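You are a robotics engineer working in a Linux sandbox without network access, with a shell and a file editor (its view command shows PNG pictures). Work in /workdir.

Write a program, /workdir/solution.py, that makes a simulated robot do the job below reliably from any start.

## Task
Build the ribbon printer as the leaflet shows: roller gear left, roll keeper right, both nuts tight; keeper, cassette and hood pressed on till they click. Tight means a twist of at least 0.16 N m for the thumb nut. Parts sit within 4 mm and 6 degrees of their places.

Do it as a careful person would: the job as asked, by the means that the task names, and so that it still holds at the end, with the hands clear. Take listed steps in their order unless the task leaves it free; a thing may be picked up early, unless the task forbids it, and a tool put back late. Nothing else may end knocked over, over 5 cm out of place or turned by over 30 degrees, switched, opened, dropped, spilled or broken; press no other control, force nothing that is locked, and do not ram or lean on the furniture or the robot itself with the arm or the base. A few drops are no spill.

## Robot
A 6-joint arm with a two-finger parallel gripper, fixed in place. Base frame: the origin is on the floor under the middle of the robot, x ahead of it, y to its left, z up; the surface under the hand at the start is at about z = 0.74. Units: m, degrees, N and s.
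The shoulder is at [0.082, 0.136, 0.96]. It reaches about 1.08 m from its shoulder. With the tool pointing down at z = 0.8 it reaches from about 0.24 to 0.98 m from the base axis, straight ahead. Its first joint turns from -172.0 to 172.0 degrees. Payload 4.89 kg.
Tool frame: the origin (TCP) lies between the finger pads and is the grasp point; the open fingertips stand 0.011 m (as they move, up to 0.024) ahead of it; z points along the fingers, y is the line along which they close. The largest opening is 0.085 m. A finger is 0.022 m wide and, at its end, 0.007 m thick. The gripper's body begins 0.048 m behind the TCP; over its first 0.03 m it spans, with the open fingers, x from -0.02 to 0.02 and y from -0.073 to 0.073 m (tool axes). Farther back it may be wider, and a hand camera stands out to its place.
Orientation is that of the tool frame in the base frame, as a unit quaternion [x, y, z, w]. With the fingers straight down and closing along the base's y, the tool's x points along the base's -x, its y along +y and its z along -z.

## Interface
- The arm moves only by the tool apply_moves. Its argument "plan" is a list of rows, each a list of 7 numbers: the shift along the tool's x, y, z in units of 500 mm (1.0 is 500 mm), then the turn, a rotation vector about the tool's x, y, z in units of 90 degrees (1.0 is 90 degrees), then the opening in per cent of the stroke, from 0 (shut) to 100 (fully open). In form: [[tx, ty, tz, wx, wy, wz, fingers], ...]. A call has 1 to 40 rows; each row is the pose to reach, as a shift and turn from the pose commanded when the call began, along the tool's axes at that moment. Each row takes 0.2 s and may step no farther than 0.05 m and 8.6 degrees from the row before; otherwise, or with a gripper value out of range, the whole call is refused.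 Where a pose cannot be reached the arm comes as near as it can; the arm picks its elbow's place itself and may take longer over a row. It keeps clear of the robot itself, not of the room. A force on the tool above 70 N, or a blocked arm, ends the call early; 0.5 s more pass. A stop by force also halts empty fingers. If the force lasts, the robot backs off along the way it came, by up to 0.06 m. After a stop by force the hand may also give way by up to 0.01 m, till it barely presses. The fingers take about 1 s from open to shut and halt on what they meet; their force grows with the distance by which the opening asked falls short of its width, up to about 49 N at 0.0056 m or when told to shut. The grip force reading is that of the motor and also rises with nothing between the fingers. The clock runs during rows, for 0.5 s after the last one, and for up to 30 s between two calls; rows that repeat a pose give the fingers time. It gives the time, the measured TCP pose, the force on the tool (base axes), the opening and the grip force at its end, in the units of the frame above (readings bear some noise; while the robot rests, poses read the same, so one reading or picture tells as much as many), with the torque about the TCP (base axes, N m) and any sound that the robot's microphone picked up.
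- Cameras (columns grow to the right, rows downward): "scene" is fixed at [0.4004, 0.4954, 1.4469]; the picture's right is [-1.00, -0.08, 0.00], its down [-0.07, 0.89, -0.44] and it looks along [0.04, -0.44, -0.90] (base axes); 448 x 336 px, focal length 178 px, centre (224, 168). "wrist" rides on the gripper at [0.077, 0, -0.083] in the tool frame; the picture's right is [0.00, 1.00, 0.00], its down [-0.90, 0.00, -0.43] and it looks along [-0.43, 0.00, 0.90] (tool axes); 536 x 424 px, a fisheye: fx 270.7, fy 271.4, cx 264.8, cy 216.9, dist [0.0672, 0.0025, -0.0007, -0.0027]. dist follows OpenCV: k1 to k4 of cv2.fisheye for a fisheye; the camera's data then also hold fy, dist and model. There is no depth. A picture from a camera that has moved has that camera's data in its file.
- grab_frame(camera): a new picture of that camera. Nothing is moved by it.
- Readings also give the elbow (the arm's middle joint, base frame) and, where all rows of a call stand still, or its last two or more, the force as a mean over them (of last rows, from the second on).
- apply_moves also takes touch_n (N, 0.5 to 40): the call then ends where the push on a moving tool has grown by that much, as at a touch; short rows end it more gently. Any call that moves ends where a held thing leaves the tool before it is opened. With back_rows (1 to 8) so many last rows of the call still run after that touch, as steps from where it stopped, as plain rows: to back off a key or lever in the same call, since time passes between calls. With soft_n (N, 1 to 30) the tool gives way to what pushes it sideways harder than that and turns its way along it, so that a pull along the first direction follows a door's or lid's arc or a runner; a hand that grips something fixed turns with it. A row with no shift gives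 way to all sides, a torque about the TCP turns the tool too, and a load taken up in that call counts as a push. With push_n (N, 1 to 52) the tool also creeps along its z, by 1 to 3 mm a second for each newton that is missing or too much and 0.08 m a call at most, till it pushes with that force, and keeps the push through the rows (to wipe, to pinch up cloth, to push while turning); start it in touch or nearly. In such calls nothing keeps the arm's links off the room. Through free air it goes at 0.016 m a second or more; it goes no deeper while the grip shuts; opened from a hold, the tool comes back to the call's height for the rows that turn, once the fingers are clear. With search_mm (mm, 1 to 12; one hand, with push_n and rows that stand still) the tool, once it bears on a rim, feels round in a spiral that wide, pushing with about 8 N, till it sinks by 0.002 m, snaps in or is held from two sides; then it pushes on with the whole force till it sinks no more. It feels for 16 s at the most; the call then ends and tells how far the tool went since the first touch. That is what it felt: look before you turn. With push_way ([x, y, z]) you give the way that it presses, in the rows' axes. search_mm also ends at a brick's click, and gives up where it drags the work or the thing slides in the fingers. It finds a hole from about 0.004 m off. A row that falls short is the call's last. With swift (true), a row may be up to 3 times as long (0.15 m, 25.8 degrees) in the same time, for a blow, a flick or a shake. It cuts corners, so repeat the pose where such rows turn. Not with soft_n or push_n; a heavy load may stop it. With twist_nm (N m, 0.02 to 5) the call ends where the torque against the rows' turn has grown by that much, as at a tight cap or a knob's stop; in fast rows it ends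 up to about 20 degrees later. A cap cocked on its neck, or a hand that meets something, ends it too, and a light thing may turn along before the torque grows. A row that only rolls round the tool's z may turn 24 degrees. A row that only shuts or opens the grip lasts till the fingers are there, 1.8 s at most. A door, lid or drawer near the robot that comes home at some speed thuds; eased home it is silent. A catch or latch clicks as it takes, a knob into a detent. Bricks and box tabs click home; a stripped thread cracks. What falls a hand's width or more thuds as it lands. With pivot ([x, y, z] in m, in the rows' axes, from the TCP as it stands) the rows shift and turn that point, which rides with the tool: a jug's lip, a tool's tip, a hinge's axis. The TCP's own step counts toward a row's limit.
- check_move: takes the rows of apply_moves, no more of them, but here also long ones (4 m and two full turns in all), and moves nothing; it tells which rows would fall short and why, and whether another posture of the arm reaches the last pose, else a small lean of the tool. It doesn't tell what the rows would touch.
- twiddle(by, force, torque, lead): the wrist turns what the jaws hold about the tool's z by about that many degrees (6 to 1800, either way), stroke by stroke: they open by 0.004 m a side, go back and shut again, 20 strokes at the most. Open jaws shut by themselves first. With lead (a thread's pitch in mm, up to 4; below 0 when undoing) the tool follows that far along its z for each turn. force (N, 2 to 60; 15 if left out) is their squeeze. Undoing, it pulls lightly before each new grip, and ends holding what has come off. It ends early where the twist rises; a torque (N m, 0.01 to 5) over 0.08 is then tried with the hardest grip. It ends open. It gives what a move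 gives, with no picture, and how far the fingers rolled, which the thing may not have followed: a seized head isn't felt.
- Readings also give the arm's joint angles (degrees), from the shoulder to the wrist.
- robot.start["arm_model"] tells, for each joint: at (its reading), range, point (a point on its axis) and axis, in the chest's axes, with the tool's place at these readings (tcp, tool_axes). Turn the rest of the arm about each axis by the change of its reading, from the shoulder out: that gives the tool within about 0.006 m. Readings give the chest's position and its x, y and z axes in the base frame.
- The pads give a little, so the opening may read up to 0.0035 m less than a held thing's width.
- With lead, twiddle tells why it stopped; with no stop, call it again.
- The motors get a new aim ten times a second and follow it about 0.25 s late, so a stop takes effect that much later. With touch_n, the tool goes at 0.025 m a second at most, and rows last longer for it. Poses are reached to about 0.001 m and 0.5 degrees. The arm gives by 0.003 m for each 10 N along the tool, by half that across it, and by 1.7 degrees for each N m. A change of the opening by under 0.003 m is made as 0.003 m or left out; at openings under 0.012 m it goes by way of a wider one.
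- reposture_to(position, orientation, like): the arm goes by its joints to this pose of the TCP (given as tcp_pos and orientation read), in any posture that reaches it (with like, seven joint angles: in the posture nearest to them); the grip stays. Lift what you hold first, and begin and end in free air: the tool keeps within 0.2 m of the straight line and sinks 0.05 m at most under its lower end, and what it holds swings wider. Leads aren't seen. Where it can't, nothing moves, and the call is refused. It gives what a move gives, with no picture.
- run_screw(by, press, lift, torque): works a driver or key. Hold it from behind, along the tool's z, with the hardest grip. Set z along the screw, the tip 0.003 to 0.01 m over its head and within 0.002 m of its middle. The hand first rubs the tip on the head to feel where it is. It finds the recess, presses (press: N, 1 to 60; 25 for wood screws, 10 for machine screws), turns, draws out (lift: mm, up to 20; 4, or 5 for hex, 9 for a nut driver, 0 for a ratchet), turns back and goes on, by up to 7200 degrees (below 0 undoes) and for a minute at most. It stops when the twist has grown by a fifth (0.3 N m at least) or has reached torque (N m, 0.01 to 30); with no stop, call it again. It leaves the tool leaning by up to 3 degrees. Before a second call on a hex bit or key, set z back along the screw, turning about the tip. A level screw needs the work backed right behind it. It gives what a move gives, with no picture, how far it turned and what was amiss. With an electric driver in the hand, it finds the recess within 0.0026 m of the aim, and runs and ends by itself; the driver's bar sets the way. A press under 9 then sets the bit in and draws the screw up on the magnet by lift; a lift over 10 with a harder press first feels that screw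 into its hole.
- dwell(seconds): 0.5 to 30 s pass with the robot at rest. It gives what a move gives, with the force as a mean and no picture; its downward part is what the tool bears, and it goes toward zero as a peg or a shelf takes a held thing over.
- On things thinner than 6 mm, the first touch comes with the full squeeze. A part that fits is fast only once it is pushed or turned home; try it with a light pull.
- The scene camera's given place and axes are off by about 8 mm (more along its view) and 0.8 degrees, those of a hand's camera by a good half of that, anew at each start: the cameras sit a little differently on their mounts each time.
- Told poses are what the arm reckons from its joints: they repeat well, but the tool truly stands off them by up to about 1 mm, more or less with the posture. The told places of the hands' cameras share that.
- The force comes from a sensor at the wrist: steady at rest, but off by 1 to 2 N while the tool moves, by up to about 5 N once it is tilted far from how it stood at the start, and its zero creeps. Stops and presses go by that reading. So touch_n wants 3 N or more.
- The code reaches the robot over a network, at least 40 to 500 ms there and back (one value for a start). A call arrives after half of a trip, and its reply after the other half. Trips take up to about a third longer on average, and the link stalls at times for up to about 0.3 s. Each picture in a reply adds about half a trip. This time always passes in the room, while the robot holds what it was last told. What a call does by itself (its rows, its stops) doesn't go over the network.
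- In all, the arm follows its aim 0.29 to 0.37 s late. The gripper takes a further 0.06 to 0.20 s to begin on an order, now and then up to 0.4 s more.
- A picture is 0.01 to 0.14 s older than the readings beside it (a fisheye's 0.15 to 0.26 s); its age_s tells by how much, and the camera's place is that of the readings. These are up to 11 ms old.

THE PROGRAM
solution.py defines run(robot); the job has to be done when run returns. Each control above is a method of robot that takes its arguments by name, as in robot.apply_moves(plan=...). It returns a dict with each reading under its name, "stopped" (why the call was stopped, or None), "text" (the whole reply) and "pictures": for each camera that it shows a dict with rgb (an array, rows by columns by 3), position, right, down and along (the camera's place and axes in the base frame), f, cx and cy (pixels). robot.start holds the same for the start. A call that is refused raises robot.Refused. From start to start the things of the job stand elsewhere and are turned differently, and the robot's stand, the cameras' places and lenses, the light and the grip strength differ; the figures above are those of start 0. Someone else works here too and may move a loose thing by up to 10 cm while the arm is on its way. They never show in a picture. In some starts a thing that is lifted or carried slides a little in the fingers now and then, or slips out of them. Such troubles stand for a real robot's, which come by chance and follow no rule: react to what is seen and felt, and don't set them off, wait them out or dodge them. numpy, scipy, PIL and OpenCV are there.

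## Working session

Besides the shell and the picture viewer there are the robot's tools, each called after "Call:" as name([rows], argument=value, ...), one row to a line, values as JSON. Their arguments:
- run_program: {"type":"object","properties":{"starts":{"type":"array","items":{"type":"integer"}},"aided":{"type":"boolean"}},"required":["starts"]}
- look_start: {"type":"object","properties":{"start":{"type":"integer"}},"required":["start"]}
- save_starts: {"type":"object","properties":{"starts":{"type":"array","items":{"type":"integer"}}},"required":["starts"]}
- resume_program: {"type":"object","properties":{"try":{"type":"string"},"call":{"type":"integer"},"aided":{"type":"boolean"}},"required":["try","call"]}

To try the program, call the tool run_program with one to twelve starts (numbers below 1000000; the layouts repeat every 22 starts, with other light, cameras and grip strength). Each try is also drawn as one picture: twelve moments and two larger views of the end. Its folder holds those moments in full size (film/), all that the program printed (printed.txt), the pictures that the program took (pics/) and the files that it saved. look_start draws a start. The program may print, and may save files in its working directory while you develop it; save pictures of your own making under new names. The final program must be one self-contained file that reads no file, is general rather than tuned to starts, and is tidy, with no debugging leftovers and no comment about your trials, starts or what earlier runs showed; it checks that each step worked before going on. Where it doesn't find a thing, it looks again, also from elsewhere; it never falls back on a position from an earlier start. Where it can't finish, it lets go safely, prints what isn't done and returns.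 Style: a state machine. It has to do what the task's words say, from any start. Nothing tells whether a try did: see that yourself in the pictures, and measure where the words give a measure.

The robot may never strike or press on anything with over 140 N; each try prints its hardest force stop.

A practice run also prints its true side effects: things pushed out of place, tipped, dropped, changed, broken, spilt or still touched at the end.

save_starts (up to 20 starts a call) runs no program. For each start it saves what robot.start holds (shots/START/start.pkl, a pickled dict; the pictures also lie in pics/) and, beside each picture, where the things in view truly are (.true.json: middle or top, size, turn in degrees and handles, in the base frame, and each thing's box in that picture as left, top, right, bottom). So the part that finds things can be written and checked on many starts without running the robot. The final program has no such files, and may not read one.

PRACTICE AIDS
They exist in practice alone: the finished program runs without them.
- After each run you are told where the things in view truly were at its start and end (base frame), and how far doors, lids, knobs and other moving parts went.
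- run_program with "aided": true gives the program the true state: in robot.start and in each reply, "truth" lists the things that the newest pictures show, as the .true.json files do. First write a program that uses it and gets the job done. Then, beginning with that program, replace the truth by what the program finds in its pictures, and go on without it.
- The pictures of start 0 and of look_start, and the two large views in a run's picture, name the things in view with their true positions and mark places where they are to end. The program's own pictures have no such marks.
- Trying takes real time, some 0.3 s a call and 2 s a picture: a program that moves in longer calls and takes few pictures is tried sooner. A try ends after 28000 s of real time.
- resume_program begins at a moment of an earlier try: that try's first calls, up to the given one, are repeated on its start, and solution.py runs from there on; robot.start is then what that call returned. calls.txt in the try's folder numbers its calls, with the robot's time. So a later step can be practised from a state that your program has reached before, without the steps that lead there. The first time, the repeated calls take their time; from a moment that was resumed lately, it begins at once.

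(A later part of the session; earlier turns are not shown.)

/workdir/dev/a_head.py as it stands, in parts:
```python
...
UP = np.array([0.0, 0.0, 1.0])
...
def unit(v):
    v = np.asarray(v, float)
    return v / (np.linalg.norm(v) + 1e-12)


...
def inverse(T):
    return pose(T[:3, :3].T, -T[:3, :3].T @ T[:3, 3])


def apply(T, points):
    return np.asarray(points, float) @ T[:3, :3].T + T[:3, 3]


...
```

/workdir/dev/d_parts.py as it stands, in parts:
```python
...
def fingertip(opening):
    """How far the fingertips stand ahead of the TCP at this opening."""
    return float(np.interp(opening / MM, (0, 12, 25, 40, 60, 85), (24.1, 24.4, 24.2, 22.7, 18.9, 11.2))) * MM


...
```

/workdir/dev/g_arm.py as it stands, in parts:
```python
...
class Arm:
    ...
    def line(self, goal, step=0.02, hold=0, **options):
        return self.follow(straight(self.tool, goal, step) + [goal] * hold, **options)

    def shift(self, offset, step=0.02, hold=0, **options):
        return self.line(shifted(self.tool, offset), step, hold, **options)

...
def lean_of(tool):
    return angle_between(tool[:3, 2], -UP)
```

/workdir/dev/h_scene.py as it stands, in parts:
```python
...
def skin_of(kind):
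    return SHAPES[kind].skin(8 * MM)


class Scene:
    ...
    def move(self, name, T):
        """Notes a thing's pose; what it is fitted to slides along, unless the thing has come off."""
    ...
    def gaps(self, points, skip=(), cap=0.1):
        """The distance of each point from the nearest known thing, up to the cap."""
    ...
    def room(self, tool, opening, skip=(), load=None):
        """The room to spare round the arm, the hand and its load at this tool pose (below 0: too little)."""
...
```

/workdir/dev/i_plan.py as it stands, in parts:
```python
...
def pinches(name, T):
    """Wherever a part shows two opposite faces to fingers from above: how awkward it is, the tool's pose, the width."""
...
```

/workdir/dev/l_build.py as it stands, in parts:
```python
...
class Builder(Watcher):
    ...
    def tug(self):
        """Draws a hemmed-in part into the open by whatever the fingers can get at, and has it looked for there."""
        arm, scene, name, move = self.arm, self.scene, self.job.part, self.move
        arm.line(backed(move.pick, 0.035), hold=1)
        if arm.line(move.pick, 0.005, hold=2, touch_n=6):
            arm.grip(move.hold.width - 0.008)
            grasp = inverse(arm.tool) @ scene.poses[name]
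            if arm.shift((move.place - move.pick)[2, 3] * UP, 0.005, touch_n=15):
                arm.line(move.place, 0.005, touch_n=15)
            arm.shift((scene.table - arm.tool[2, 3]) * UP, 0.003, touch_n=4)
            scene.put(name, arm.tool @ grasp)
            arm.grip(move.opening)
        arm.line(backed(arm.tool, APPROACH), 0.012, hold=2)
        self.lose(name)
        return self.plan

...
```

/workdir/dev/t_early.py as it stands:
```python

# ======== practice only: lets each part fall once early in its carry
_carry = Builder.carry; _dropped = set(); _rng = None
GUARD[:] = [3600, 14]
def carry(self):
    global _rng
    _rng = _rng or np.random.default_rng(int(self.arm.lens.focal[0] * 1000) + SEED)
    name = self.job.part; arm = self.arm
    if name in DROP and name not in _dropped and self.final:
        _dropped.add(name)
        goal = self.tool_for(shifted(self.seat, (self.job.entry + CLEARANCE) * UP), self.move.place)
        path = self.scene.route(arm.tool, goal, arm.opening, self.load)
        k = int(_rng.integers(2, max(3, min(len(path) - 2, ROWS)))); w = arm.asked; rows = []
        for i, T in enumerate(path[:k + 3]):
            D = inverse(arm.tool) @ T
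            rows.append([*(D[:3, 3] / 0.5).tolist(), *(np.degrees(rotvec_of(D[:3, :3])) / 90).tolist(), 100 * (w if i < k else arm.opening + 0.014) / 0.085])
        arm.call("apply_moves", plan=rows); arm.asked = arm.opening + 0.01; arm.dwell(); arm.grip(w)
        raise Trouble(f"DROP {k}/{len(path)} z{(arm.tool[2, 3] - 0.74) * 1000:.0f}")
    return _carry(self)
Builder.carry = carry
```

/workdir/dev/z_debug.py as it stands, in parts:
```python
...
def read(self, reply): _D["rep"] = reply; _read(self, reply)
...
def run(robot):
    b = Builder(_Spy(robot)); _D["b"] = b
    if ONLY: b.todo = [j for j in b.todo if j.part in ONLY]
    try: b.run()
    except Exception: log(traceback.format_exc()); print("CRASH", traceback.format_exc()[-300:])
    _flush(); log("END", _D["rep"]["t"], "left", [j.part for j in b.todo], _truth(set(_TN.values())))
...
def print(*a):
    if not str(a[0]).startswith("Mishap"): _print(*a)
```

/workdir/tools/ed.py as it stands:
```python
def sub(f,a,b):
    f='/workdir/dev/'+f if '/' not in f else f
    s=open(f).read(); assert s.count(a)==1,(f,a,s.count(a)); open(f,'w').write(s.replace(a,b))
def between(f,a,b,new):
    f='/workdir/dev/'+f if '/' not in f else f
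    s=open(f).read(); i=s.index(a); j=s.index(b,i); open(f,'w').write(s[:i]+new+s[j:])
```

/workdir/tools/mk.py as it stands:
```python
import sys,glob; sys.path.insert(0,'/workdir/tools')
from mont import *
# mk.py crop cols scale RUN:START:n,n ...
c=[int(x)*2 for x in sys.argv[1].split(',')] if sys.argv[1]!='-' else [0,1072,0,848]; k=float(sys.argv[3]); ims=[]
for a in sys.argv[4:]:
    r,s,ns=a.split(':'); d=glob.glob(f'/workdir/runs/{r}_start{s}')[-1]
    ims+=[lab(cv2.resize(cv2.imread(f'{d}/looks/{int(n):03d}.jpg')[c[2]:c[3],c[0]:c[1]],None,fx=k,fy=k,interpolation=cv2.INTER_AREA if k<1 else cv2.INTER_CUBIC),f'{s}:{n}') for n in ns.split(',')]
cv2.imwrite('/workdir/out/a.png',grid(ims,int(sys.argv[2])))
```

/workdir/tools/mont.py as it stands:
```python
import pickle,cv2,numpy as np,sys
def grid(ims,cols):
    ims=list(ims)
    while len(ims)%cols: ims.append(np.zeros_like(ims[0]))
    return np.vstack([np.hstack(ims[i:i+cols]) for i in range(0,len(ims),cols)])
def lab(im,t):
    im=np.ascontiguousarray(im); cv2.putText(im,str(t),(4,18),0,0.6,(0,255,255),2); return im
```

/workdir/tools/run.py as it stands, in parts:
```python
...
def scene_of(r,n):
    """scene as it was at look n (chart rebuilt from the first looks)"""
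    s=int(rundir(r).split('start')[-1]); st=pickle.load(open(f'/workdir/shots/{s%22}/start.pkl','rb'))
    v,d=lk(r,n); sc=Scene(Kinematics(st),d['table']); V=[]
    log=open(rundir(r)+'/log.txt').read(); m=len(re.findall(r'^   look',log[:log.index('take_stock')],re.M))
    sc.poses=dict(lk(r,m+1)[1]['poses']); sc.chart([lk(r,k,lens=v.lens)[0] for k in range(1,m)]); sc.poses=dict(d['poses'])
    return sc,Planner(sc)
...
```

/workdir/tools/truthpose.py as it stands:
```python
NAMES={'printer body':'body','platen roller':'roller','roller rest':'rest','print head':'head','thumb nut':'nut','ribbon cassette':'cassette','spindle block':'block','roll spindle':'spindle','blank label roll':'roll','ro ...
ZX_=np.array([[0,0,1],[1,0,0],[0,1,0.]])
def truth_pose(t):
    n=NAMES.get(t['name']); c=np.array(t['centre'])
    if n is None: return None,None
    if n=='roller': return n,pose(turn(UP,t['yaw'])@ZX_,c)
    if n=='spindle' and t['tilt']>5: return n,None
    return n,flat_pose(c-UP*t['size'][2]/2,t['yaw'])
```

View /workdir/out/a.png

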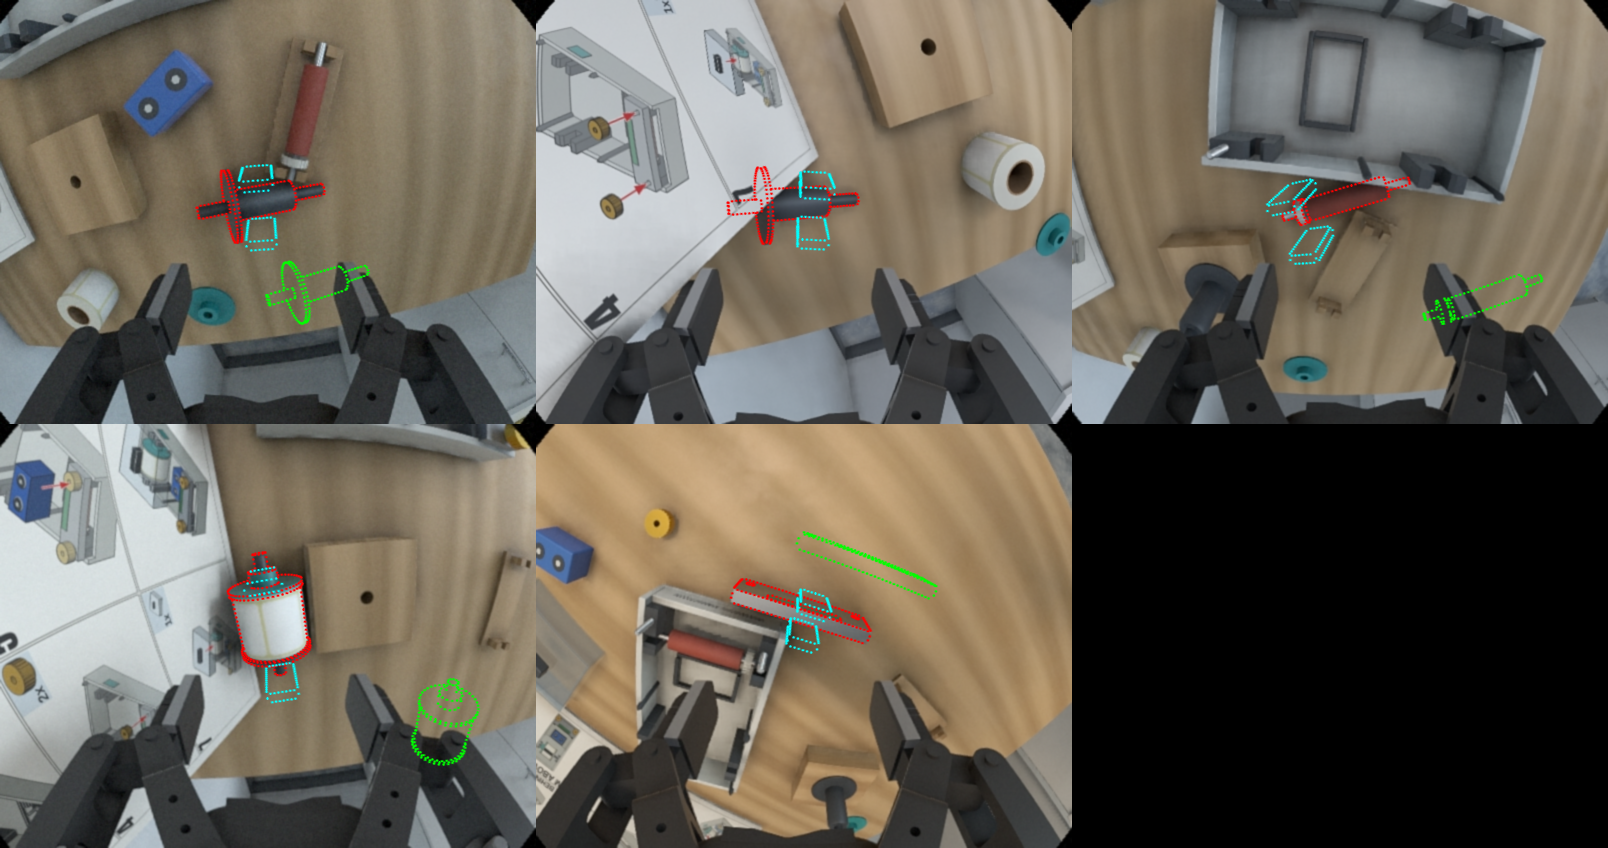

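```bash
cd /workdir; cat > /tmp/e.py <<'EOF'
exec(open('/workdir/tools/ed.py').read())
sub('l_build.py','''            grasp = inverse(arm.tool) @ scene.poses[name]
            if arm.shift((move.place - move.pick)[2, 3] * UP, 0.005, touch_n=15):
                arm.line(move.place, 0.005, touch_n=15)
''','''            grasp, way = inverse(arm.tool) @ scene.poses[name], (move.place - move.pick)[:3, 3]
            lifted = arm.shift(way * UP, 0.005, touch_n=15)
            arm.shift(way * (1, 1, 0) if lifted else 0.03 * unit(way * (1, 1, 0)), 0.005, touch_n=15)
''')
EOF
python /tmp/e.py; head -c 300 /tmp/cfg.py; cat /tmp/cfg.py dev/t_early.py > /tmp/x.py; tools/build.sh None /tmp/x.py; cat tools/sm.py
```

```text
DROP=['spindle','roller','head','nut 1','nut 2','cassette','roll','keeper','reel','hood']; ROWS=14; SEED=0
import sys,glob,re
# sm.py RUN [starts]: one line per job with the notable numbers
for d in sorted(glob.glob(f'/workdir/runs/{sys.argv[1]}_*'),key=lambda d:int(d.split('start')[-1])):
    if len(sys.argv)>2 and d.split('start')[-1] not in sys.argv[2].split(','): continue
    print('==',d.split('/')[-1]); state=part=None; row=[]; look=0
    def flush():
        global row
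        if row: print('  ',part,' '.join(row))
        row=[]
    for l in open(d+'/log.txt'):
        l=l.rstrip()
        if l.startswith('END'): flush(); print('  ',l[:l.index(']')+1]); break
        if not l.startswith(' '):
            w=l.split(' ',1); 
            if w[0] in('Traceback',) or 'Error' in w[0]: row.append(l[:150]); continue
            if len(w)<2: continue
            if w[1]!=part: flush(); part=w[1]
            state=w[0]; 
            if state not in 'survey calibrate feel_table take_stock plan reach take carry align insert regrip_nut tick_off tighten press release verify finish'.split(): row.append('<'+state+'>')
            continue
        t=l.split()
        if not t: continue
        if t[0]=='look': look=t[1]
        elif t[0]=='fit':
            m=re.match(r'\s+fit (.*) (\d\.\d+) \[(.*?)\]\[(.*?)\]',l); n,s=m[1],float(m[2]); dd=sum(float(x)**2 for x in m[3].split())**.5; a=sum(float(x)**2 for x in m[4].split())**.5
            if state not in('calibrate','take_stock','plan','take') and (s<0.3 or dd>3): row.append(f'{state[:3]}[{look}]:{n}={s:.2f}/{dd:.1f}mm')
        elif t[0]=='grasp':
            m=re.findall(r'\[(.*?)\]',l); dd=sum(float(x)**2 for x in m[0].split())**.5; a=sum(float(x)**2 for x in m[1].split())**.5
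            if t[1]!='True' or dd>2 or a>3: row.append(f'G[{look}]{"" if t[1]=="True" else "LOST"}{dd:.1f}mm/{a:.1f}')
        elif t[0]=='above': row.append(f'{state[:3]}={t[2]}')
        elif t[0]=='cost':
            if float(t[1])>5 or t[-1]!='True': row.append(f'cost{t[1]}/lean{t[3]}'+('' if t[-1]=='True' else '/'+t[4]+t[5]))
        elif t[0]=='cpu':
            if float(t[1])>15 and state!='survey': row.append(f'cpu-{state}{t[1]}')
        elif t[0]=='table': row.append(' '.join(t))
        elif t[0]=='NOTE': row.append('{'+' '.join(t[1:])+'}')
        elif re.match(r'\d+s$',t[0]):
            if 'stopped' in l and 'TOUCH' not in l: row.append('STOP:'+l[l.index('stopped'):][:70])
            elif 'TOUCH' in l and state not in('insert','feel_table','set_down'): row.append(f'touch-{state}')
            if 'search_mm' in l: row.append('SPIRAL')
            h=re.search(r"\['.*?'\]",l)
            if h: row.append(h[0].replace("'",''))
            if t[1]=='twidd': row.append('tw'+re.search(r"rolled': ([-\d]+)",l)[1]+('*' if 'rose' in l else ''))
    else: flush()
```

Call:
run_program(starts=[176,188,179,185,192], aided=true)

```text
start 176: the program ran to its end; ended at 537 s after 135 calls; force stops 0; side effects: none; picture: runs/023_start176/film.png
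truly, at the start (base frame, m): printer body middle [0.805, 0.257, 0.774], turned -47.0 degrees; roll spindle middle [0.592, 0.354, 0.76], turned 136.0 degrees; blank label roll middle [0.684, 0.552, 0.764], turned -153.0 degrees; platen roller middle [0.594, 0.274, 0.759], turned -69.0 degrees; print head middle [0.66, 0.14, 0.745], turned -100.0 degrees; roll keeper middle [0.56, 0.495, 0.747], turned -99.0 degrees; ribbon cassette middle [0.687, 0.316, 0.756], turned 73.0 degrees; roll hood middle [0.981, 0.115, 0.764], turned -87.0 degrees; thumb nut middle [0.822, 0.053, 0.747], turned -63.0 degrees; thumb nut middle [0.719, -0.046, 0.747], turned -93.0 degrees
truly, at the end (base frame, m): printer body middle [0.805, 0.257, 0.774], turned -47.0 degrees; roll spindle middle [0.729, 0.417, 0.796], turned -27.0 degrees; blank label roll middle [0.684, 0.552, 0.764], turned -153.0 degrees; platen roller middle [0.724, 0.296, 0.749], turned 31.0 degrees; print head middle [0.66, 0.14, 0.745], turned -100.0 degrees; roll keeper middle [0.56, 0.495, 0.747], turned -99.0 degrees; ribbon cassette middle [0.686, 0.319, 0.756], turned 72.0 degrees; roll hood middle [0.981, 0.115, 0.764], turned -87.0 degrees; thumb nut middle [0.822, 0.053, 0.747], turned -63.0 degrees; thumb nut middle [0.719, -0.046, 0.747], turned -93.0 degrees; spindle block middle [0.728, 0.417, 0.754], turned -45.0 degrees; roller rest middle [0.594, 0.274, 0.751], turned -69.0 degrees; leaflet middle [0.993, 0.455, 0.873], turned -45.0 degrees
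Not done: roller on body, head on body, nut 1 on body, nut 2 on body, cassette on body, roll on spindle, keeper on spindle, reel on body, hood on body

start 188: the program ran to its end; ended at 2069 s after 593 calls; force stops 0; side effects: lp keeper on the floor; picture: runs/023_start188/film.png
truly, at the start (base frame, m): printer body middle [0.601, 0.588, 0.774], turned 4.0 degrees; roll spindle middle [0.362, 0.783, 0.792], turned -94.0 degrees; blank label roll middle [0.361, 0.665, 0.764], turned 65.0 degrees; platen roller middle [0.456, 0.474, 0.759], turned 12.0 degrees; print head middle [0.856, 0.555, 0.745], turned 170.0 degrees; roll keeper middle [0.235, 0.569, 0.747], turned 18.0 degrees; ribbon cassette middle [0.754, 0.548, 0.756], turned 93.0 degrees; roll hood middle [0.788, 0.694, 0.764], turned 96.0 degrees; thumb nut middle [0.775, 0.373, 0.747], turned -90.0 degrees; thumb nut middle [0.874, 0.396, 0.747], turned -116.0 degrees; roller rest middle [0.456, 0.475, 0.751], turned 12.0 degrees; spindle block middle [0.47, 0.71, 0.754], turned 0.0 degrees
truly, at the end (base frame, m): printer body middle [0.597, 0.582, 0.774], turned 6.0 degrees; roll spindle middle [0.471, 0.71, 0.796], turned 90.0 degrees; blank label roll middle [0.471, 0.71, 0.795], turned 54.0 degrees; platen roller middle [0.604, 0.513, 0.771], turned 7.0 degrees; print head middle [0.605, 0.502, 0.79], turned 6.0 degrees; roll keeper middle [-0.227, 0.183, 0.007], turned 25.0 degrees; ribbon cassette middle [0.6, 0.556, 0.764], turned -174.0 degrees; roll hood middle [0.788, 0.694, 0.764], turned 96.0 degrees; thumb nut middle [0.559, 0.489, 0.803], turned -13.0 degrees; thumb nut middle [0.653, 0.499, 0.803], turned -20.0 degrees
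Not done: keeper on spindle, reel on body, hood on body

start 179: the program ran to its end; ended at 463 s after 132 calls; force stops 0; side effects: none; picture: runs/023_start179/film.png
truly, at the start (base frame, m): printer body middle [0.629, -0.074, 0.774], turned 84.0 degrees; roll spindle middle [0.878, 0.073, 0.77], turned -82.0 degrees; blank label roll middle [0.892, 0.222, 0.764], turned -178.0 degrees; platen roller middle [0.638, 0.077, 0.759], turned -111.0 degrees; print head middle [0.484, -0.234, 0.745], turned -132.0 degrees; roll keeper middle [0.685, 0.249, 0.747], turned 107.0 degrees; ribbon cassette middle [0.823, -0.405, 0.756], turned 166.0 degrees; roll hood middle [0.803, -0.224, 0.764], turned -89.0 degrees; thumb nut middle [0.651, -0.225, 0.747], turned 56.0 degrees; thumb nut middle [0.82, -0.324, 0.747], turned 161.0 degrees; roller rest middle [0.638, 0.077, 0.751], turned -111.0 degrees; spindle block middle [0.76, 0.092, 0.754], turned -85.0 degrees
truly, at the end (base frame, m): printer body middle [0.629, -0.074, 0.774], turned 84.0 degrees; roll spindle middle [0.759, 0.092, 0.796], turned -89.0 degrees; blank label roll middle [0.892, 0.222, 0.764], turned -178.0 degrees; platen roller middle [0.651, 0.001, 0.749], turned -175.0 degrees; print head middle [0.484, -0.234, 0.745], turned -132.0 degrees; roll keeper middle [0.685, 0.249, 0.747], turned 107.0 degrees; ribbon cassette middle [0.823, -0.405, 0.756], turned 166.0 degrees; roll hood middle [0.803, -0.224, 0.764], turned -89.0 degrees; thumb nut middle [0.651, -0.225, 0.747], turned 56.0 degrees; roller rest middle [0.632, 0.077, 0.751], turned -117.0 degrees; spindle block middle [0.76, 0.092, 0.754], turned -85.0 degrees; leaflet middle [1.015, -0.083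, 0.873], turned -89.0 degrees
Not done: roller on body, head on body, nut 1 on body, nut 2 on body, cassette on body, roll on spindle, keeper on spindle, reel on body, hood on body

start 185: the program ran to its end; ended at 1642 s after 497 calls; force stops 0; side effects: none; picture: runs/023_start185/film.png
truly, at the start (base frame, m): printer body middle [0.771, -0.306, 0.774], turned -95.0 degrees; roll spindle middle [0.715, -0.186, 0.792], turned 8.0 degrees; blank label roll middle [0.837, 0.004, 0.764], turned -86.0 degrees; platen roller middle [0.627, -0.092, 0.759], turned -100.0 degrees; print head middle [0.55, -0.243, 0.745], turned -124.0 degrees; roll keeper middle [0.68, 0.046, 0.747], turned -13.0 degrees; ribbon cassette middle [0.587, -0.499, 0.756], turned 154.0 degrees; roll hood middle [0.825, -0.474, 0.764], turned -77.0 degrees; thumb nut middle [0.589, -0.339, 0.747], turned 176.0 degrees; thumb nut middle [0.429, -0.475, 0.747], turned 25.0 degrees; roller rest middle [0.627, -0.092, 0.751], turned -100.0 degrees; spindle block middle [0.81, -0.12, 0.754], turned -90.0 degrees
truly, at the end (base frame, m): printer body middle [0.771, -0.306, 0.774], turned -95.0 degrees; roll spindle middle [0.819, -0.31, 0.784], turned -6.0 degrees; blank label roll middle [0.819, -0.31, 0.783], turned -6.0 degrees; platen roller middle [0.702, -0.299, 0.771], turned -95.0 degrees; print head middle [0.691, -0.298, 0.79], turned -95.0 degrees; roll keeper middle [0.816, -0.342, 0.784], turned -6.0 degrees; ribbon cassette middle [0.745, -0.303, 0.764], turned -95.0 degrees; roll hood middle [0.821, -0.31, 0.81], turned -95.0 degrees; thumb nut middle [0.679, -0.344, 0.803], turned 48.0 degrees; thumb nut middle [0.687, -0.251, 0.803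], turned 15.0 degrees; spindle block middle [0.81, -0.119, 0.754], turned -90.0 degrees; leaflet middle [1.014, -0.227, 0.873], turned -88.0 degrees; roller rest middle [0.627, -0.092, 0.751], turned -100.0 degrees; staple carton middle [1.0, -0.56, 0.755], turned -96.0 degrees; rubber band carton middle [0.932, -0.61, 0.753], turned -93.0 degrees; ribbon carton middle [1.08, -0.565, 0.785], turned -87.0 degrees
The printer is built.

start 192: the program ran to its end; ended at 1961 s after 619 calls; force stops 0; side effects: none; picture: runs/023_start192/film.png
truly, at the start (base frame, m): printer body middle [0.546, 0.592, 0.774], turned 25.0 degrees; roll spindle middle [0.293, 0.724, 0.76], turned 180.0 degrees; blank label roll middle [0.231, 0.801, 0.764], turned -41.0 degrees; platen roller middle [0.36, 0.454, 0.759], turned 0.0 degrees; print head middle [0.46, 0.391, 0.745], turned 0.0 degrees; roll keeper middle [0.212, 0.673, 0.747], turned 83.0 degrees; ribbon cassette middle [0.748, 0.565, 0.756], turned 12.0 degrees; roll hood middle [0.727, 0.684, 0.764], turned 172.0 degrees; thumb nut middle [0.675, 0.478, 0.747], turned -85.0 degrees; thumb nut middle [0.706, 0.334, 0.747], turned -5.0 degrees
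truly, at the end (base frame, m): printer body middle [0.545, 0.592, 0.774], turned 26.0 degrees; roll spindle middle [0.525, 0.635, 0.784], turned 116.0 degrees; blank label roll middle [0.525, 0.635, 0.783], turned -64.0 degrees; platen roller middle [0.574, 0.529, 0.771], turned 26.0 degrees; print head middle [0.58, 0.519, 0.79], turned 26.0 degrees; roll keeper middle [0.554, 0.65, 0.784], turned 116.0 degrees; ribbon cassette middle [0.556, 0.568, 0.764], turned -154.0 degrees; roll hood middle [0.523, 0.637, 0.81], turned -154.0 degrees; thumb nut middle [0.625, 0.532, 0.803], turned 168.0 degrees; thumb nut middle [0.541, 0.492, 0.803], turned 2.0 degrees; spindle block middle [0.352, 0.59, 0.754], turned 30.0 degrees; leaflet middle [0.53, 0.873, 0.873], turned 0.0 degrees; roller rest middle [0.36, 0.455, 0.751], turned 0.0 degrees; rubber band carton middle [0.86, 0.782, 0.753], turned -3.0 degrees; staple carton middle [0.81, 0.85, 0.755], turned -6.0 degrees
The printer is built.
```

```bash
cd /workdir; python tools/sm.py 023 | cut -c1-1100
```

```text
== 023_start176
   spindle {sweep 5} table 0.7398 seat [81.1 1.4 -86.7] {ex 11 True up[0.01 0.96 -0.30] z20 flat 0.59 free 0.00} cost11.8/lean42/65 {!! 14 DROP 3/33 z127} <recover> {search spindle 14} {ex 19 True up[0.01 0.95 -0.30] z20 flat 0.60 free 0.59} {found 19} cost1.6/lean0/0/tugup-0.3 cpu-plan27 <tug> touch-tug {search spindle 20} {ex 25 True up[-0.02 0.95 -0.30] z20 flat 0.62 free 0.62} {found 25} cost9.7/lean42/65 cpu-plan23 ali[29]:block=0.00/0.0mm <find_guide> ali[31]:block=0.00/0.0mm ali[32]:block=0.00/0.0mm ins=-1.2
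   roller {!! 36 DROP 9/14 z109} <recover> {search roller 36} {ex 41 True up[0.00 1.00 0.00] z10 flat 0.54 free 0.56} {found 41} {!! 41 there is no room to take the roller} <recover> {search roller 41} {ex 46 True up[0.00 1.00 0.00] z10 flat 0.56 free 0.57} {found 46} {!! 46 there is no room to take the roller} <recover> {search roller 46} {ex 51 True up[0.00 1.00 0.00] z10 flat 0.52 free 0.53} {found 51} {!! 51 there is no room to take the roller} <give_up>
   END 537.2 left ['roller', 'head', 'nut 1', 'nut 2', 'cassette', 'roll', 'keeper', 'reel', 'hood']
== 023_start179
   spindle {sweep 3} table 0.7413 seat [78.4 -8.2 -84.0] {ex 9 True up[0.17 0.98 0.05] z31 flat 0.65 free 0.00} cost1.8/lean3/17/fitup-0.3 <set_down> {search spindle 13} {ex 18 True up[0.25 0.92 -0.29] z20 flat 0.78 free 0.78} {found 18} cost9.0/lean49/58 cpu-plan18 {!! 21 DROP 3/38 z133} <recover> {search spindle 21} {ex 26 True up[-0.12 0.95 -0.30] z20 flat 0.76 free 0.77} {found 26} cost9.0/lean49/58 cpu-plan20 ali[31]:block=0.26/0.4mm ins=0.4 ver[32]:block=0.25/0.3mm
   roller {!! 35 DROP 11/32 z122} <recover> {search roller 35} {ex 40 True up[0.00 1.00 0.00] z10 flat 0.51 free 0.51} {found 40} {!! 40 there is no room to take the roller} <recover> {search roller 40} {ex 45 True up[0.00 1.00 0.00] z10 flat 0.52 free 0.53} {found 45} {!! 45 there is no room to take the roller} <recover> {search roller 45} {ex 50 True up[0.00 1.00 0.00] z10 flat 0.56 free 0.55} {found 50} {!! 50 there is no room to take the roller} <give_up>
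   END 463.1 left ['roller', 'head', 'nut 1', 'nut 2', 'cassette', 'roll', 'keeper', 'reel', 'hood']
== 023_start185
   spindle {sweep 2} table 0.7402 seat [75.8 -4.7 -90.5] {ex 8 True up[0.00 0.00 1.00] z50 flat 0.82 free 0.00} {!! 11 DROP 2/8 z121} <recover> {search spindle 11} {ex 16 True up[0.01 0.00 1.00] z50 flat 0.85 free 0.85} {found 16} cpu-plan23 ins=-1.7
   roller {!! 25 DROP 11/16 z109} <recover> {search roller 25} {ex 30 True up[0.00 1.00 0.00] z10 flat 0.59 free 0.60} {found 30} cost5.5/lean0/0/tugup0.0 cpu-plan29 <tug> touch-tug {search roller 31} {ex 36 True up[0.00 1.00 0.00] z10 flat 0.66 free 0.66} {found 36} cpu-plan19 ins=1.3
   head {!! 46 DROP 7/11 z110} <recover> {search head 46} {ex 51 True up[0.00 0.00 1.00] z5 flat 0.61 free 0.61} {found 51} cpu-plan38 ins=-1.2
   nut 1 {!! 60 DROP 5/13 z83} <recover> {search nut 1 60} {ex 65 True up[0.00 0.00 1.00] z7 flat 0.73 free 0.73} {found 65} ins=4.9 tw1050 tw900 tw202* tig=0.2
   nut 2 {!! 74 DROP 4/8 z110} <recover> {search nut 2 74} {ex 79 True up[0.02 0.00 -1.00] z8 flat 0.70 free 0.74} {found 79} cost8.6/lean35/55/turnup0.0 cpu-plan47 <set_down> {search nut 2 83} {ex 88 True up[-0.00 1.00 -0.00] z10 flat 0.57 free 0.59} {found 88} cost8.6/lean35/55/turnup1.0 cpu-plan16 G[91]5.7mm/16.7 <set_down> G[92]6.8mm/16.1 ins=4.4 tw1060 tw900 tw233* tig=0.5
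   cassette [thud] {!! 102 DROP 6/25 z120} <recover> {search cassette 102} {ex 107 True up[0.00 0.00 1.00] z16 flat 0.80 free 0.80} {found 107} cpu-plan22 ins=2.2 [snap] pre=-2.7
   roll [thud] {!! 117 DROP 7/14 z180} <recover> {search roll 117} {ex 122 True up[0.00 0.00 1.00] z25 flat 0.83 free 0.83} {found 122} ins=0.0
   keeper {!! 131 DROP 3/15 z126} <recover> {search keeper 131} {ex 136 True up[0.00 0.00 1.00] z7 flat 0.93 free 0.93} {found 136} ins=1.6 [snap] pre=-1.0
   reel cost7.8/lean45/45 [thud] {!! 145 DROP 6/31 z150} <recover> {search reel 145} {ex 150 True up[-0.22 0.80 -0.56] z38 flat 0.15 free 0.72} {found 150} ins=-0.9
   hood [thud] {!! 159 DROP 6/14 z162} <recover> {search hood 159} {ex 164 True up[0.00 0.00 1.00] z24 flat 0.79 free 0.79} {found 164} cpu-plan24 ins=1.7 [snap] pre=-0.0
   END 1641.7 left []
== 023_start188
   spindle {sweep 3} table 0.7403 seat [79.3 1.1 -80.6] {ex 9 True up[0.00 -0.00 1.00] z52 flat 0.71 free 0.00} {!! 12 DROP 2/9 z120} <recover> {search spindle 12} {ex 17 True up[-0.07 1.00 0.05] z31 flat 0.63 free 0.64} {found 17} cost2.2/lean0/0/tugup0.1 cpu-plan27 <tug> touch-tug {search spindle 18} {ex 23 True up[0.02 0.96 -0.29] z20 flat 0.68 free 0.67} {found 23} cost9.1/lean62/45 cpu-plan21 G[27]10.9mm/9.5 ins=0.6
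   roller {!! 34 DROP 9/14 z108} <recover> {search roller 34} {ex 39 True up[-0.32 0.91 -0.25] z52 flat 0.14 free 0.74} {found 39} cost2.8/lean0/0/tugup-0.3 cpu-plan33 <tug> touch-tug touch-tug {search roller 40} {ex 45 True up[-0.31 0.92 -0.25] z54 flat 0.71 free 0.74} {found 45} cpu-plan25 {!! 46 the fingers didn't close squarely on the roller} <recover> {search roller 46} {ex 51 True up[0.00 0.76 -0.65] z44 flat 0.16 free 0.73} {found 51} cost1.6/lean0/0/tugup-0.7 cpu-plan28 <tug> touch-tug {search roller 52} {ex 57 True up[0.00 1.00 0.00] z10 flat 0.66 free 0.68} {found 57} cpu-plan21 {!! 58 the fingers didn't close squarely on the roller} <recover> {search roller 58} {ex 63 True up[0.00 1.00 0.00] z10 flat 0.63 free 0.66} {found 63} cpu-plan20 ali[67]:body=0.26/2.1mm <find_guide> fin[69]:body=0.82/5.2mm ins=1.6
   head cost5.2/lean24/24 {!! 77 DROP 12/35 z125} <recover> {search head 77} {ex 82 True up[0.00 0.00 1.00] z5 flat 0.77 free 0.76} {found 82} cpu-plan52 ins=-0.3
   nut 1 {!! 91 DROP 4/11 z92} <recover> {search nut 1 91} {ex 96 True up[0.01 -0.00 -1.00] z8 flat 0.69 free 0.76} {found 96} cost9.3/lean55/35/turnup0.0 cpu-plan132 G[99]3.7mm/4.9 <set_down> G[100]5.2mm/0.3 {search nut 1 100} {ex 105 True up[0.21 0.98 0.00] z11 flat 0.33 free 0.72} {found 105} cost1.8/lean0/0/turnup0.0 cpu-plan48 <set_down> {search nut 1 109} {ex 114 True up[0.21 0.98 0.00] z11 flat 0.66 free 0.69} {found 114} cost8.8/lean45/45/turnup1.0 G[117]3.5mm/3.6 <set_down> rea[119]:nut 1=0.79/3.2mm ins=3.2 tw1050 tw900 tw241* tig=1.4
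   nut 2 rea[125]:nut 2=0.81/3.0mm {!! 127 DROP 5/10 z102} <recover> {search nut 2 127} {ex 132 True up[0.08 1.00 0.02] z11 flat 0.41 free 0.74} {found 132} cost2.5/lean1/0/turnup0.0 cpu-plan43 <set_down> {search nut 2 136} {ex 141 True up[0.07 1.00 -0.00] z10 flat 0.76 free 0.75} {found 141} cost8.9/lean45/45/turnup1.0 <set_down> {glance cassette 146 [3.54 5.64 0.00][0.0 0.0 -5.6]} ins=5.4 tw1060 tw900 tw241* tig=3.5
   cassette [thud] {!! 154 DROP 6/24 z122} <recover> {search cassette 154} {ex 159 True up[0.00 0.00 1.00] z16 flat 0.83 free 0.83} {found 159} cpu-plan28 ins=2.0 [snap] pre=-4.8
   roll [thud] {!! 170 DROP 7/14 z182} <recover> {search roll 170} {ex 175 True up[0.00 0.00 1.00] z25 flat 0.82 free 0.82} {found 175} ins=0.2
   keeper [thud] {!! 184 DROP 3/18 z127} <recover> {search keeper 184} {sweep 3 keeper=0.00} {sweep 4 keeper=0.00} {sweep 4 keeper=0.00} {!! 197 the keeper wasn't found} <recover> {search keeper 197} {sweep 3 keeper=0.00} {sweep 4 keeper=0.00} {sweep 4 keeper=0.00} {!! 210 the keeper wasn't found} <give_up>
   END 2068.9 left ['keeper', 'reel', 'hood']
== 023_start192
   spindle {sweep 3 cassette=0.49} table 0.7398 seat [73.4 2.8 -79.6] {ex 9 True up[-0.06 0.95 -0.29] z20 flat 0.69 free 0.00} cost0.4/lean0/0/fitup-0.3 <set_down> {search spindle 13} {ex 18 True up[-0.02 0.95 -0.30] z20 flat 0.76 free 0.76} {found 18} cost9.0/lean49/58 cpu-plan20 {!! 21 DROP 3/37 z131} <recover> {search spindle 21} {ex 26 True up[0.06 0.95 -0.30] z21 flat 0.76 free 0.76} {found 26} cost9.7/lean42/65 cpu-plan22 ins=-0.1
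   roller {!! 37 DROP 11/17 z119} <recover> {search roller 37} {ex 42 True up[0.00 1.00 0.00] z10 flat 0.64 free 0.68} {found 42} cost2.6/lean0/0/tugup0.0 cpu-plan28 <tug> touch-tug {search roller 43} {ex 48 True up[0.00 1.00 0.00] z10 flat 0.69 free 0.70} {found 48} cpu-plan20 ins=0.7
   head {!! 59 DROP 8/12 z110} <recover> {search head 59} {ex 64 True up[-0.00 0.00 -1.00] z6 flat 0.36 free 0.61} {found 64} cost9.7/lean55/35/turnup0.0 cpu-plan53 <set_down> {search head 68} {ex 73 True up[1.00 -0.00 0.00] z57 flat 0.56 free 0.39} {found 73} cost8.4/lean44/46/fitup1.0 cpu-plan42 <set_down> ins=1.1
   nut 1 {!! 86 DROP 4/11 z91} <recover> {search nut 1 86} {ex 91 True up[0.00 0.00 1.00] z7 flat 0.65 free 0.65} {found 91} STOP:stopped in row 4: it sank and bears again, or is held from two sides   SPIRAL ins=4.2 tw1060 tw900 tw202* tig=2.6
   nut 2 STOP:stopped in row 4: the held thing left the tool {!! 99 the nut 2 didn't come up} <recover> {search nut 2 99} {ex 104 True up[0.00 0.00 1.00] z7 flat 0.66 free 0.66} {found 104} {!! 107 DROP 4/8 z110} <recover> {search nut 2 107} {ex 112 True up[-0.01 -0.00 -1.00] z7 flat 0.65 free 0.71} {found 112} cost8.7/lean44/45/turnup0.0 cpu-plan62 <set_down> {search nut 2 116} {ex 121 True up[-0.71 -0.71 0.00] z11 flat 0.55 free 0.57} {found 121} cost8.6/lean45/45/turnup1.0 G[124]6.5mm/7.9 <set_down> G[125]2.7mm/0.0 rea[126]:nut 2=0.24/2.6mm ins=4.6 tw1040 tw900 tw241* tig=1.9
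   cassette [thud] {!! 135 DROP 6/17 z123} <recover> {search cassette 135} {ex 140 True up[0.00 0.00 1.00] z16 flat 0.85 free 0.85} {found 140} cpu-plan21 SPIRAL ins=1.8 [snap] pre=-3.9
   roll [thud] {!! 151 DROP 7/15 z160} <recover> {search roll 151} {ex 156 True up[0.00 0.00 1.00] z25 flat 0.77 free 0.78} {found 156} ins=0.0
   keeper {!! 166 DROP 3/15 z131} <recover> {search keeper 166} {ex 171 True up[0.00 0.00 1.00] z7 flat 0.85 free 0.86} {found 171} ins=1.3 [snap] pre=-1.4
   reel cost9.6/lean60/33 [thud] {!! 180 DROP 6/38 z173} <recover> {search reel 180} {ex 185 True up[-0.00 0.00 1.00] z56 flat 0.04 free 0.66} {found 185} cost9.7/lean60/33 cpu-plan19 ins=-1.6
   hood {!! 194 DROP 6/14 z150} <recover> {search hood 194} {ex 199 True up[0.00 0.00 1.00] z24 flat 0.75 free 0.76} {found 199} cpu-plan27 STOP:stopped in row 5: the held thing left the tool {!! 202 the arm was stopped on its way (stopped in row 5: the held thing left the tool; the commanded pose is now the measured one)} <recover> {search hood 202} {ex 207 True up[0.00 0.00 1.00] z24 flat 0.78 free 0.76} {found 207} cpu-plan31 ins=1.6 [snap] pre=0.4
   END 1961.0 left []
```

```bash
cd /workdir; python tools/mk.py - 3 0.6 023:176:40 023:179:39 023:188:38,44,46,58; grep -n -A14 "^tug roller" runs/023_start188/log.txt | cut -c1-170 | head -50
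```

```text
200:tug roller
201-   404s apply 2  d [0.2 0.0 -14.7] z94.2 w24.8/0   
202-   407s apply 10 {'touch_n': 6} d [0.1 0.1 -35.2] z59.0 F [0.1 -0.1 0.4] M [0.03 0.00 0.01] w24.8/0   
203-   408s apply 1  d [-0.1 0.1 0.1] z59.1 w17.8/32   
204-   409s apply 1 {'touch_n': 15} d [0.1 0.3 2.0] z61.1 F [0.1 0.1 -0.8] M [0.00 -0.01 0.00] w17.8/33   
205-   411s apply 26 {'touch_n': 15} d [1.6 -18.5 0.8] z61.9 F [0.0 0.1 -1.1] M [0.00 -0.02 0.01] w18.1/33 stopped in row 7: TOUCH  
206-   413s apply 21 {'touch_n': 4} d [0.1 0.3 -0.4] z61.5 F [0.4 0.2 -0.7] M [0.01 -0.02 0.00] w18.1/33 stopped in row 3: TOUCH  
207-   414s apply 1  d [0.2 0.4 -0.1] z61.4 w25.2/1   
208-   417s apply 7  d [-0.2 -0.4 49.8] z111.2 w25.2/0   
209-plan roller
210-     NOTE search roller 40
211-   420s apply 12  d [-15.3 -0.4 109.1] z220.3 w70.3/0   
212-   look 41
213-   425s apply 16  d [0.5 0.5 0.2] z220.8 w70.3/0   
214-   look 42
--
259:tug roller
260-   543s apply 2  d [0.7 -0.8 -15.0] z92.6 w25.2/0   
261-   546s apply 10 {'touch_n': 6} d [-0.7 0.8 -35.3] z57.3 F [-0.6 -0.8 0.5] M [0.13 -0.08 0.01] w25.2/0   
262-   548s apply 1  d [0.1 0.0 0.0] z57.3 w17.8/29   
263-   550s apply 7 {'touch_n': 15} d [-0.3 -0.2 30.1] z87.4 F [0.3 0.1 -0.9] M [0.00 0.03 0.01] w17.8/29   
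264-   555s apply 23 {'touch_n': 15} d [56.5 -98.9 0.2] z87.6 F [0.1 -0.1 -0.3] M [0.03 0.01 0.01] w17.8/29   
265-   559s apply 30 {'touch_n': 4} d [0.3 0.4 -38.4] z49.2 F [0.1 0.2 0.6] M [-0.01 -0.01 0.01] w17.8/29 stopped in row 16: TOUCH  
266-   561s apply 1  d [0.1 0.1 0.0] z49.2 w24.8/0   
267-   563s apply 7  d [-0.6 -0.4 49.8] z99.0 w24.8/0   
268-plan roller
269-     NOTE search roller 52
270-   569s apply 27  d [-1.8 0.4 121.8] z220.8 w70.7/0   
271-   look 53
272-   574s apply 16  d [-0.3 0.0 -0.4] z220.2 w70.7/0   
273-   look 54
```

View /workdir/out/a.png

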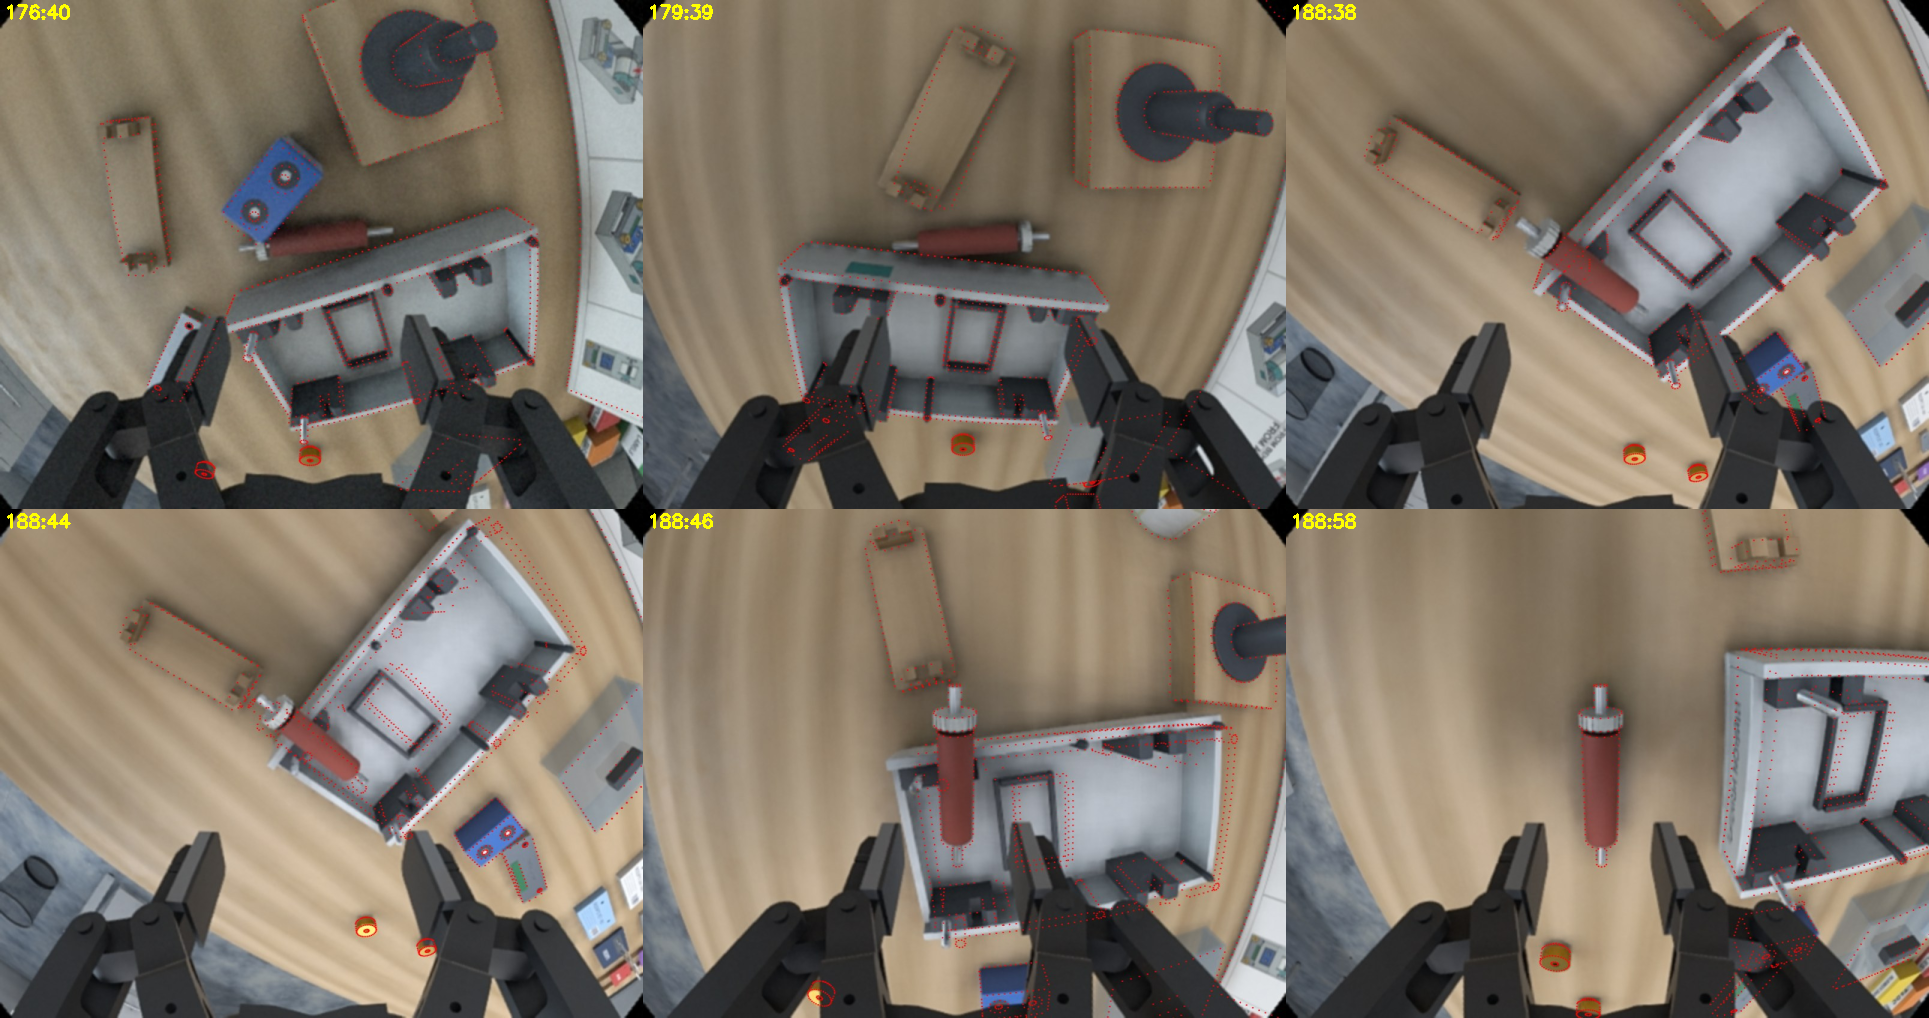

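```bash
cd /workdir; grep -n -B8 -A3 "squarely" runs/023_start188/log.txt | cut -c1-170; cat > /tmp/t3.py <<'EOF'
exec(open('/workdir/tools/run.py').read())
for r,n,name in (('023_start176',42,'roller'),('023_start179',41,'roller')):
    sc,pl=scene_of(r,n); T=sc.poses[name]
    P=[p for p in pinches(name,T) if p[2]>0.05]
    print(r,len(P),'gap',sc.gaps(apply(T,skin_of(name)),(name,)).min(), 'ends',sc.gaps(apply(T,[(0,0,-.036),(0,0,.03)]),(name,)))
    for c,tool,w in P[:12]:
        print(round(c,1),round(w*1000,1),round(lean_of(tool)),apply(inverse(T),apply(tool,(0,0,fingertip(w))))*1000,[round(sc.room(tool,w+0.007,s)*1000,1) for s in ((),(name,),(name,'body'))], fingertip(w),fingertip(w+0.007))
EOF
python /tmp/t3.py
```

```text
226-reach roller
227-   471s apply 23  d [16.5 4.6 -50.2] z119.8 w42.5/0   
228-   look 46
229-     fit roller 0.69 [0.13 0.06 0.06][-0.1 0.2 -0.0]
230-take roller
231-   473s apply 2  d [-4.0 0.3 -14.7] z104.8 w42.5/0   
232-   476s apply 9 {'touch_n': 6} d [-8.5 -0.9 -33.1] z71.7 F [0.8 -2.2 0.8] M [-0.03 0.04 0.02] w42.5/1   
233-   482s apply 1  d [-0.1 -2.4 1.2] z72.9 F [-2.7 -10.8 4.3] M [0.35 -0.03 0.09] w28.9/44   
234:     NOTE !! 46 the fingers didn't close squarely on the roller
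235-recover roller
236-   484s apply 1  d [0.0 0.3 -0.5] z72.4 w38.9/0   
237-   486s apply 6  d [10.9 2.7 37.8] z110.2 w38.9/0   
--
285-reach roller
286-   617s apply 22  d [0.5 -0.3 -48.6] z77.3 w41.4/0   
287-   look 58
288-     fit roller 0.59 [0.13 -0.00 0.33][0.0 -0.2 -0.0]
289-take roller
290-   620s apply 2  d [1.1 1.1 -14.8] z62.5 w41.4/0   
291-   623s apply 9 {'touch_n': 6} d [-1.5 0.2 -35.1] z27.4 F [-0.2 -0.3 0.7] M [0.03 -0.05 0.02] w41.4/0   
292-   625s apply 1  d [0.0 0.0 0.0] z27.4 w9.6/0   
293:     NOTE !! 58 the fingers didn't close squarely on the roller
294-recover roller
295-   626s apply 1  d [0.0 0.0 0.0] z27.4 w19.6/0   
296-   628s apply 6  d [-0.3 -0.1 40.3] z67.7 w19.6/0   
023_start176 128 gap -0.001634003654276437 ends [0.007 0.017]
2.6 72.8 0 [ 14.041 -11.896  -2.9  ] [np.float64(-5.2), np.float64(-5.2), np.float64(-5.2)] 0.014957600000014252 0.01280160000001425
2.6 72.8 0 [ 14.041 -15.896  -2.9  ] [np.float64(-14.7), np.float64(-14.7), np.float64(-14.7)] 0.014957600000014252 0.01280160000001425
2.6 72.8 0 [ 14.041 -19.896  -2.9  ] [np.float64(-30.7), np.float64(-30.7), np.float64(-30.7)] 0.014957600000014252 0.01280160000001425
2.6 72.8 0 [ 14.041 -23.896  -2.9  ] [np.float64(-46.7), np.float64(-46.7), np.float64(-46.7)] 0.014957600000014252 0.01280160000001425
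2.6 72.8 0 [-14.041 -11.896  -2.9  ] [np.float64(-3.6), np.float64(-3.6), np.float64(1.3)] 0.014957600000014256 0.012801600000014254
2.6 72.8 0 [-14.041 -15.896  -2.9  ] [np.float64(-14.7), np.float64(-14.7), np.float64(-14.7)] 0.014957600000014256 0.012801600000014254
2.6 72.8 0 [-14.041 -19.896  -2.9  ] [np.float64(-30.7), np.float64(-30.7), np.float64(-30.7)] 0.014957600000014256 0.012801600000014254
2.6 72.8 0 [-14.041 -23.896  -2.9  ] [np.float64(-46.7), np.float64(-46.7), np.float64(-46.7)] 0.014957600000014256 0.012801600000014254
2.8 72.8 0 [14.041 -7.896 -2.9  ] [np.float64(-5.2), np.float64(-5.2), np.float64(-5.2)] 0.014957600000014252 0.01280160000001425
2.8 72.8 0 [-14.041  -7.896  -2.9  ] [np.float64(-3.5), np.float64(-3.5), np.float64(14.0)] 0.014957600000014256 0.012801600000014254
3.1 72.8 0 [14.041 -3.896 -2.9  ] [np.float64(-5.2), np.float64(-5.2), np.float64(-5.2)] 0.014957600000016317 0.012801600000016317
3.1 72.8 0 [-14.041  -3.896  -2.9  ] [np.float64(-2.9), np.float64(-2.9), np.float64(14.0)] 0.014957600000016336 0.012801600000016334
023_start179 128 gap 0.0025645573546032264 ends [0.025 0.012]
2.6 72.8 0 [ 14.041 -11.896  -2.9  ] [np.float64(-5.0), np.float64(-5.0), np.float64(1.3)] 0.014957600000014256 0.012801600000014254
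2.6 72.8 0 [ 14.041 -15.896  -2.9  ] [np.float64(-14.7), np.float64(-14.7), np.float64(-14.7)] 0.014957600000014256 0.012801600000014254
2.6 72.8 0 [ 14.041 -19.896  -2.9  ] [np.float64(-30.7), np.float64(-30.7), np.float64(-30.7)] 0.014957600000014256 0.012801600000014254
2.6 72.8 0 [ 14.041 -23.896  -2.9  ] [np.float64(-46.7), np.float64(-46.7), np.float64(-46.7)] 0.014957600000014256 0.012801600000014254
2.6 72.8 0 [-14.041 -11.896  -2.9  ] [np.float64(0.2), np.float64(1.3), np.float64(1.3)] 0.01495760000001427 0.012801600000014268
2.6 72.8 0 [-14.041 -15.896  -2.9  ] [np.float64(-14.7), np.float64(-14.7), np.float64(-14.7)] 0.01495760000001427 0.012801600000014268
2.6 72.8 0 [-14.041 -19.896  -2.9  ] [np.float64(-30.7), np.float64(-30.7), np.float64(-30.7)] 0.01495760000001427 0.012801600000014268
2.6 72.8 0 [-14.041 -23.896  -2.9  ] [np.float64(-46.7), np.float64(-46.7), np.float64(-46.7)] 0.01495760000001427 0.012801600000014268
2.8 72.8 0 [14.041 -7.896 -2.9  ] [np.float64(-3.7), np.float64(-3.7), np.float64(17.3)] 0.014957600000014256 0.012801600000014254
2.8 72.8 0 [-14.041  -7.896  -2.9  ] [np.float64(0.1), np.float64(1.6), np.float64(6.4)] 0.01495760000001427 0.012801600000014268
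3.1 72.8 0 [14.041 -3.896 -2.9  ] [np.float64(-3.7), np.float64(-3.7), np.float64(24.0)] 0.014957600000016303 0.012801600000016304
3.1 72.8 0 [-14.041  -3.896  -2.9  ] [np.float64(0.5), np.float64(1.7), np.float64(7.3)] 0.014957600000016344 0.012801600000016343
```

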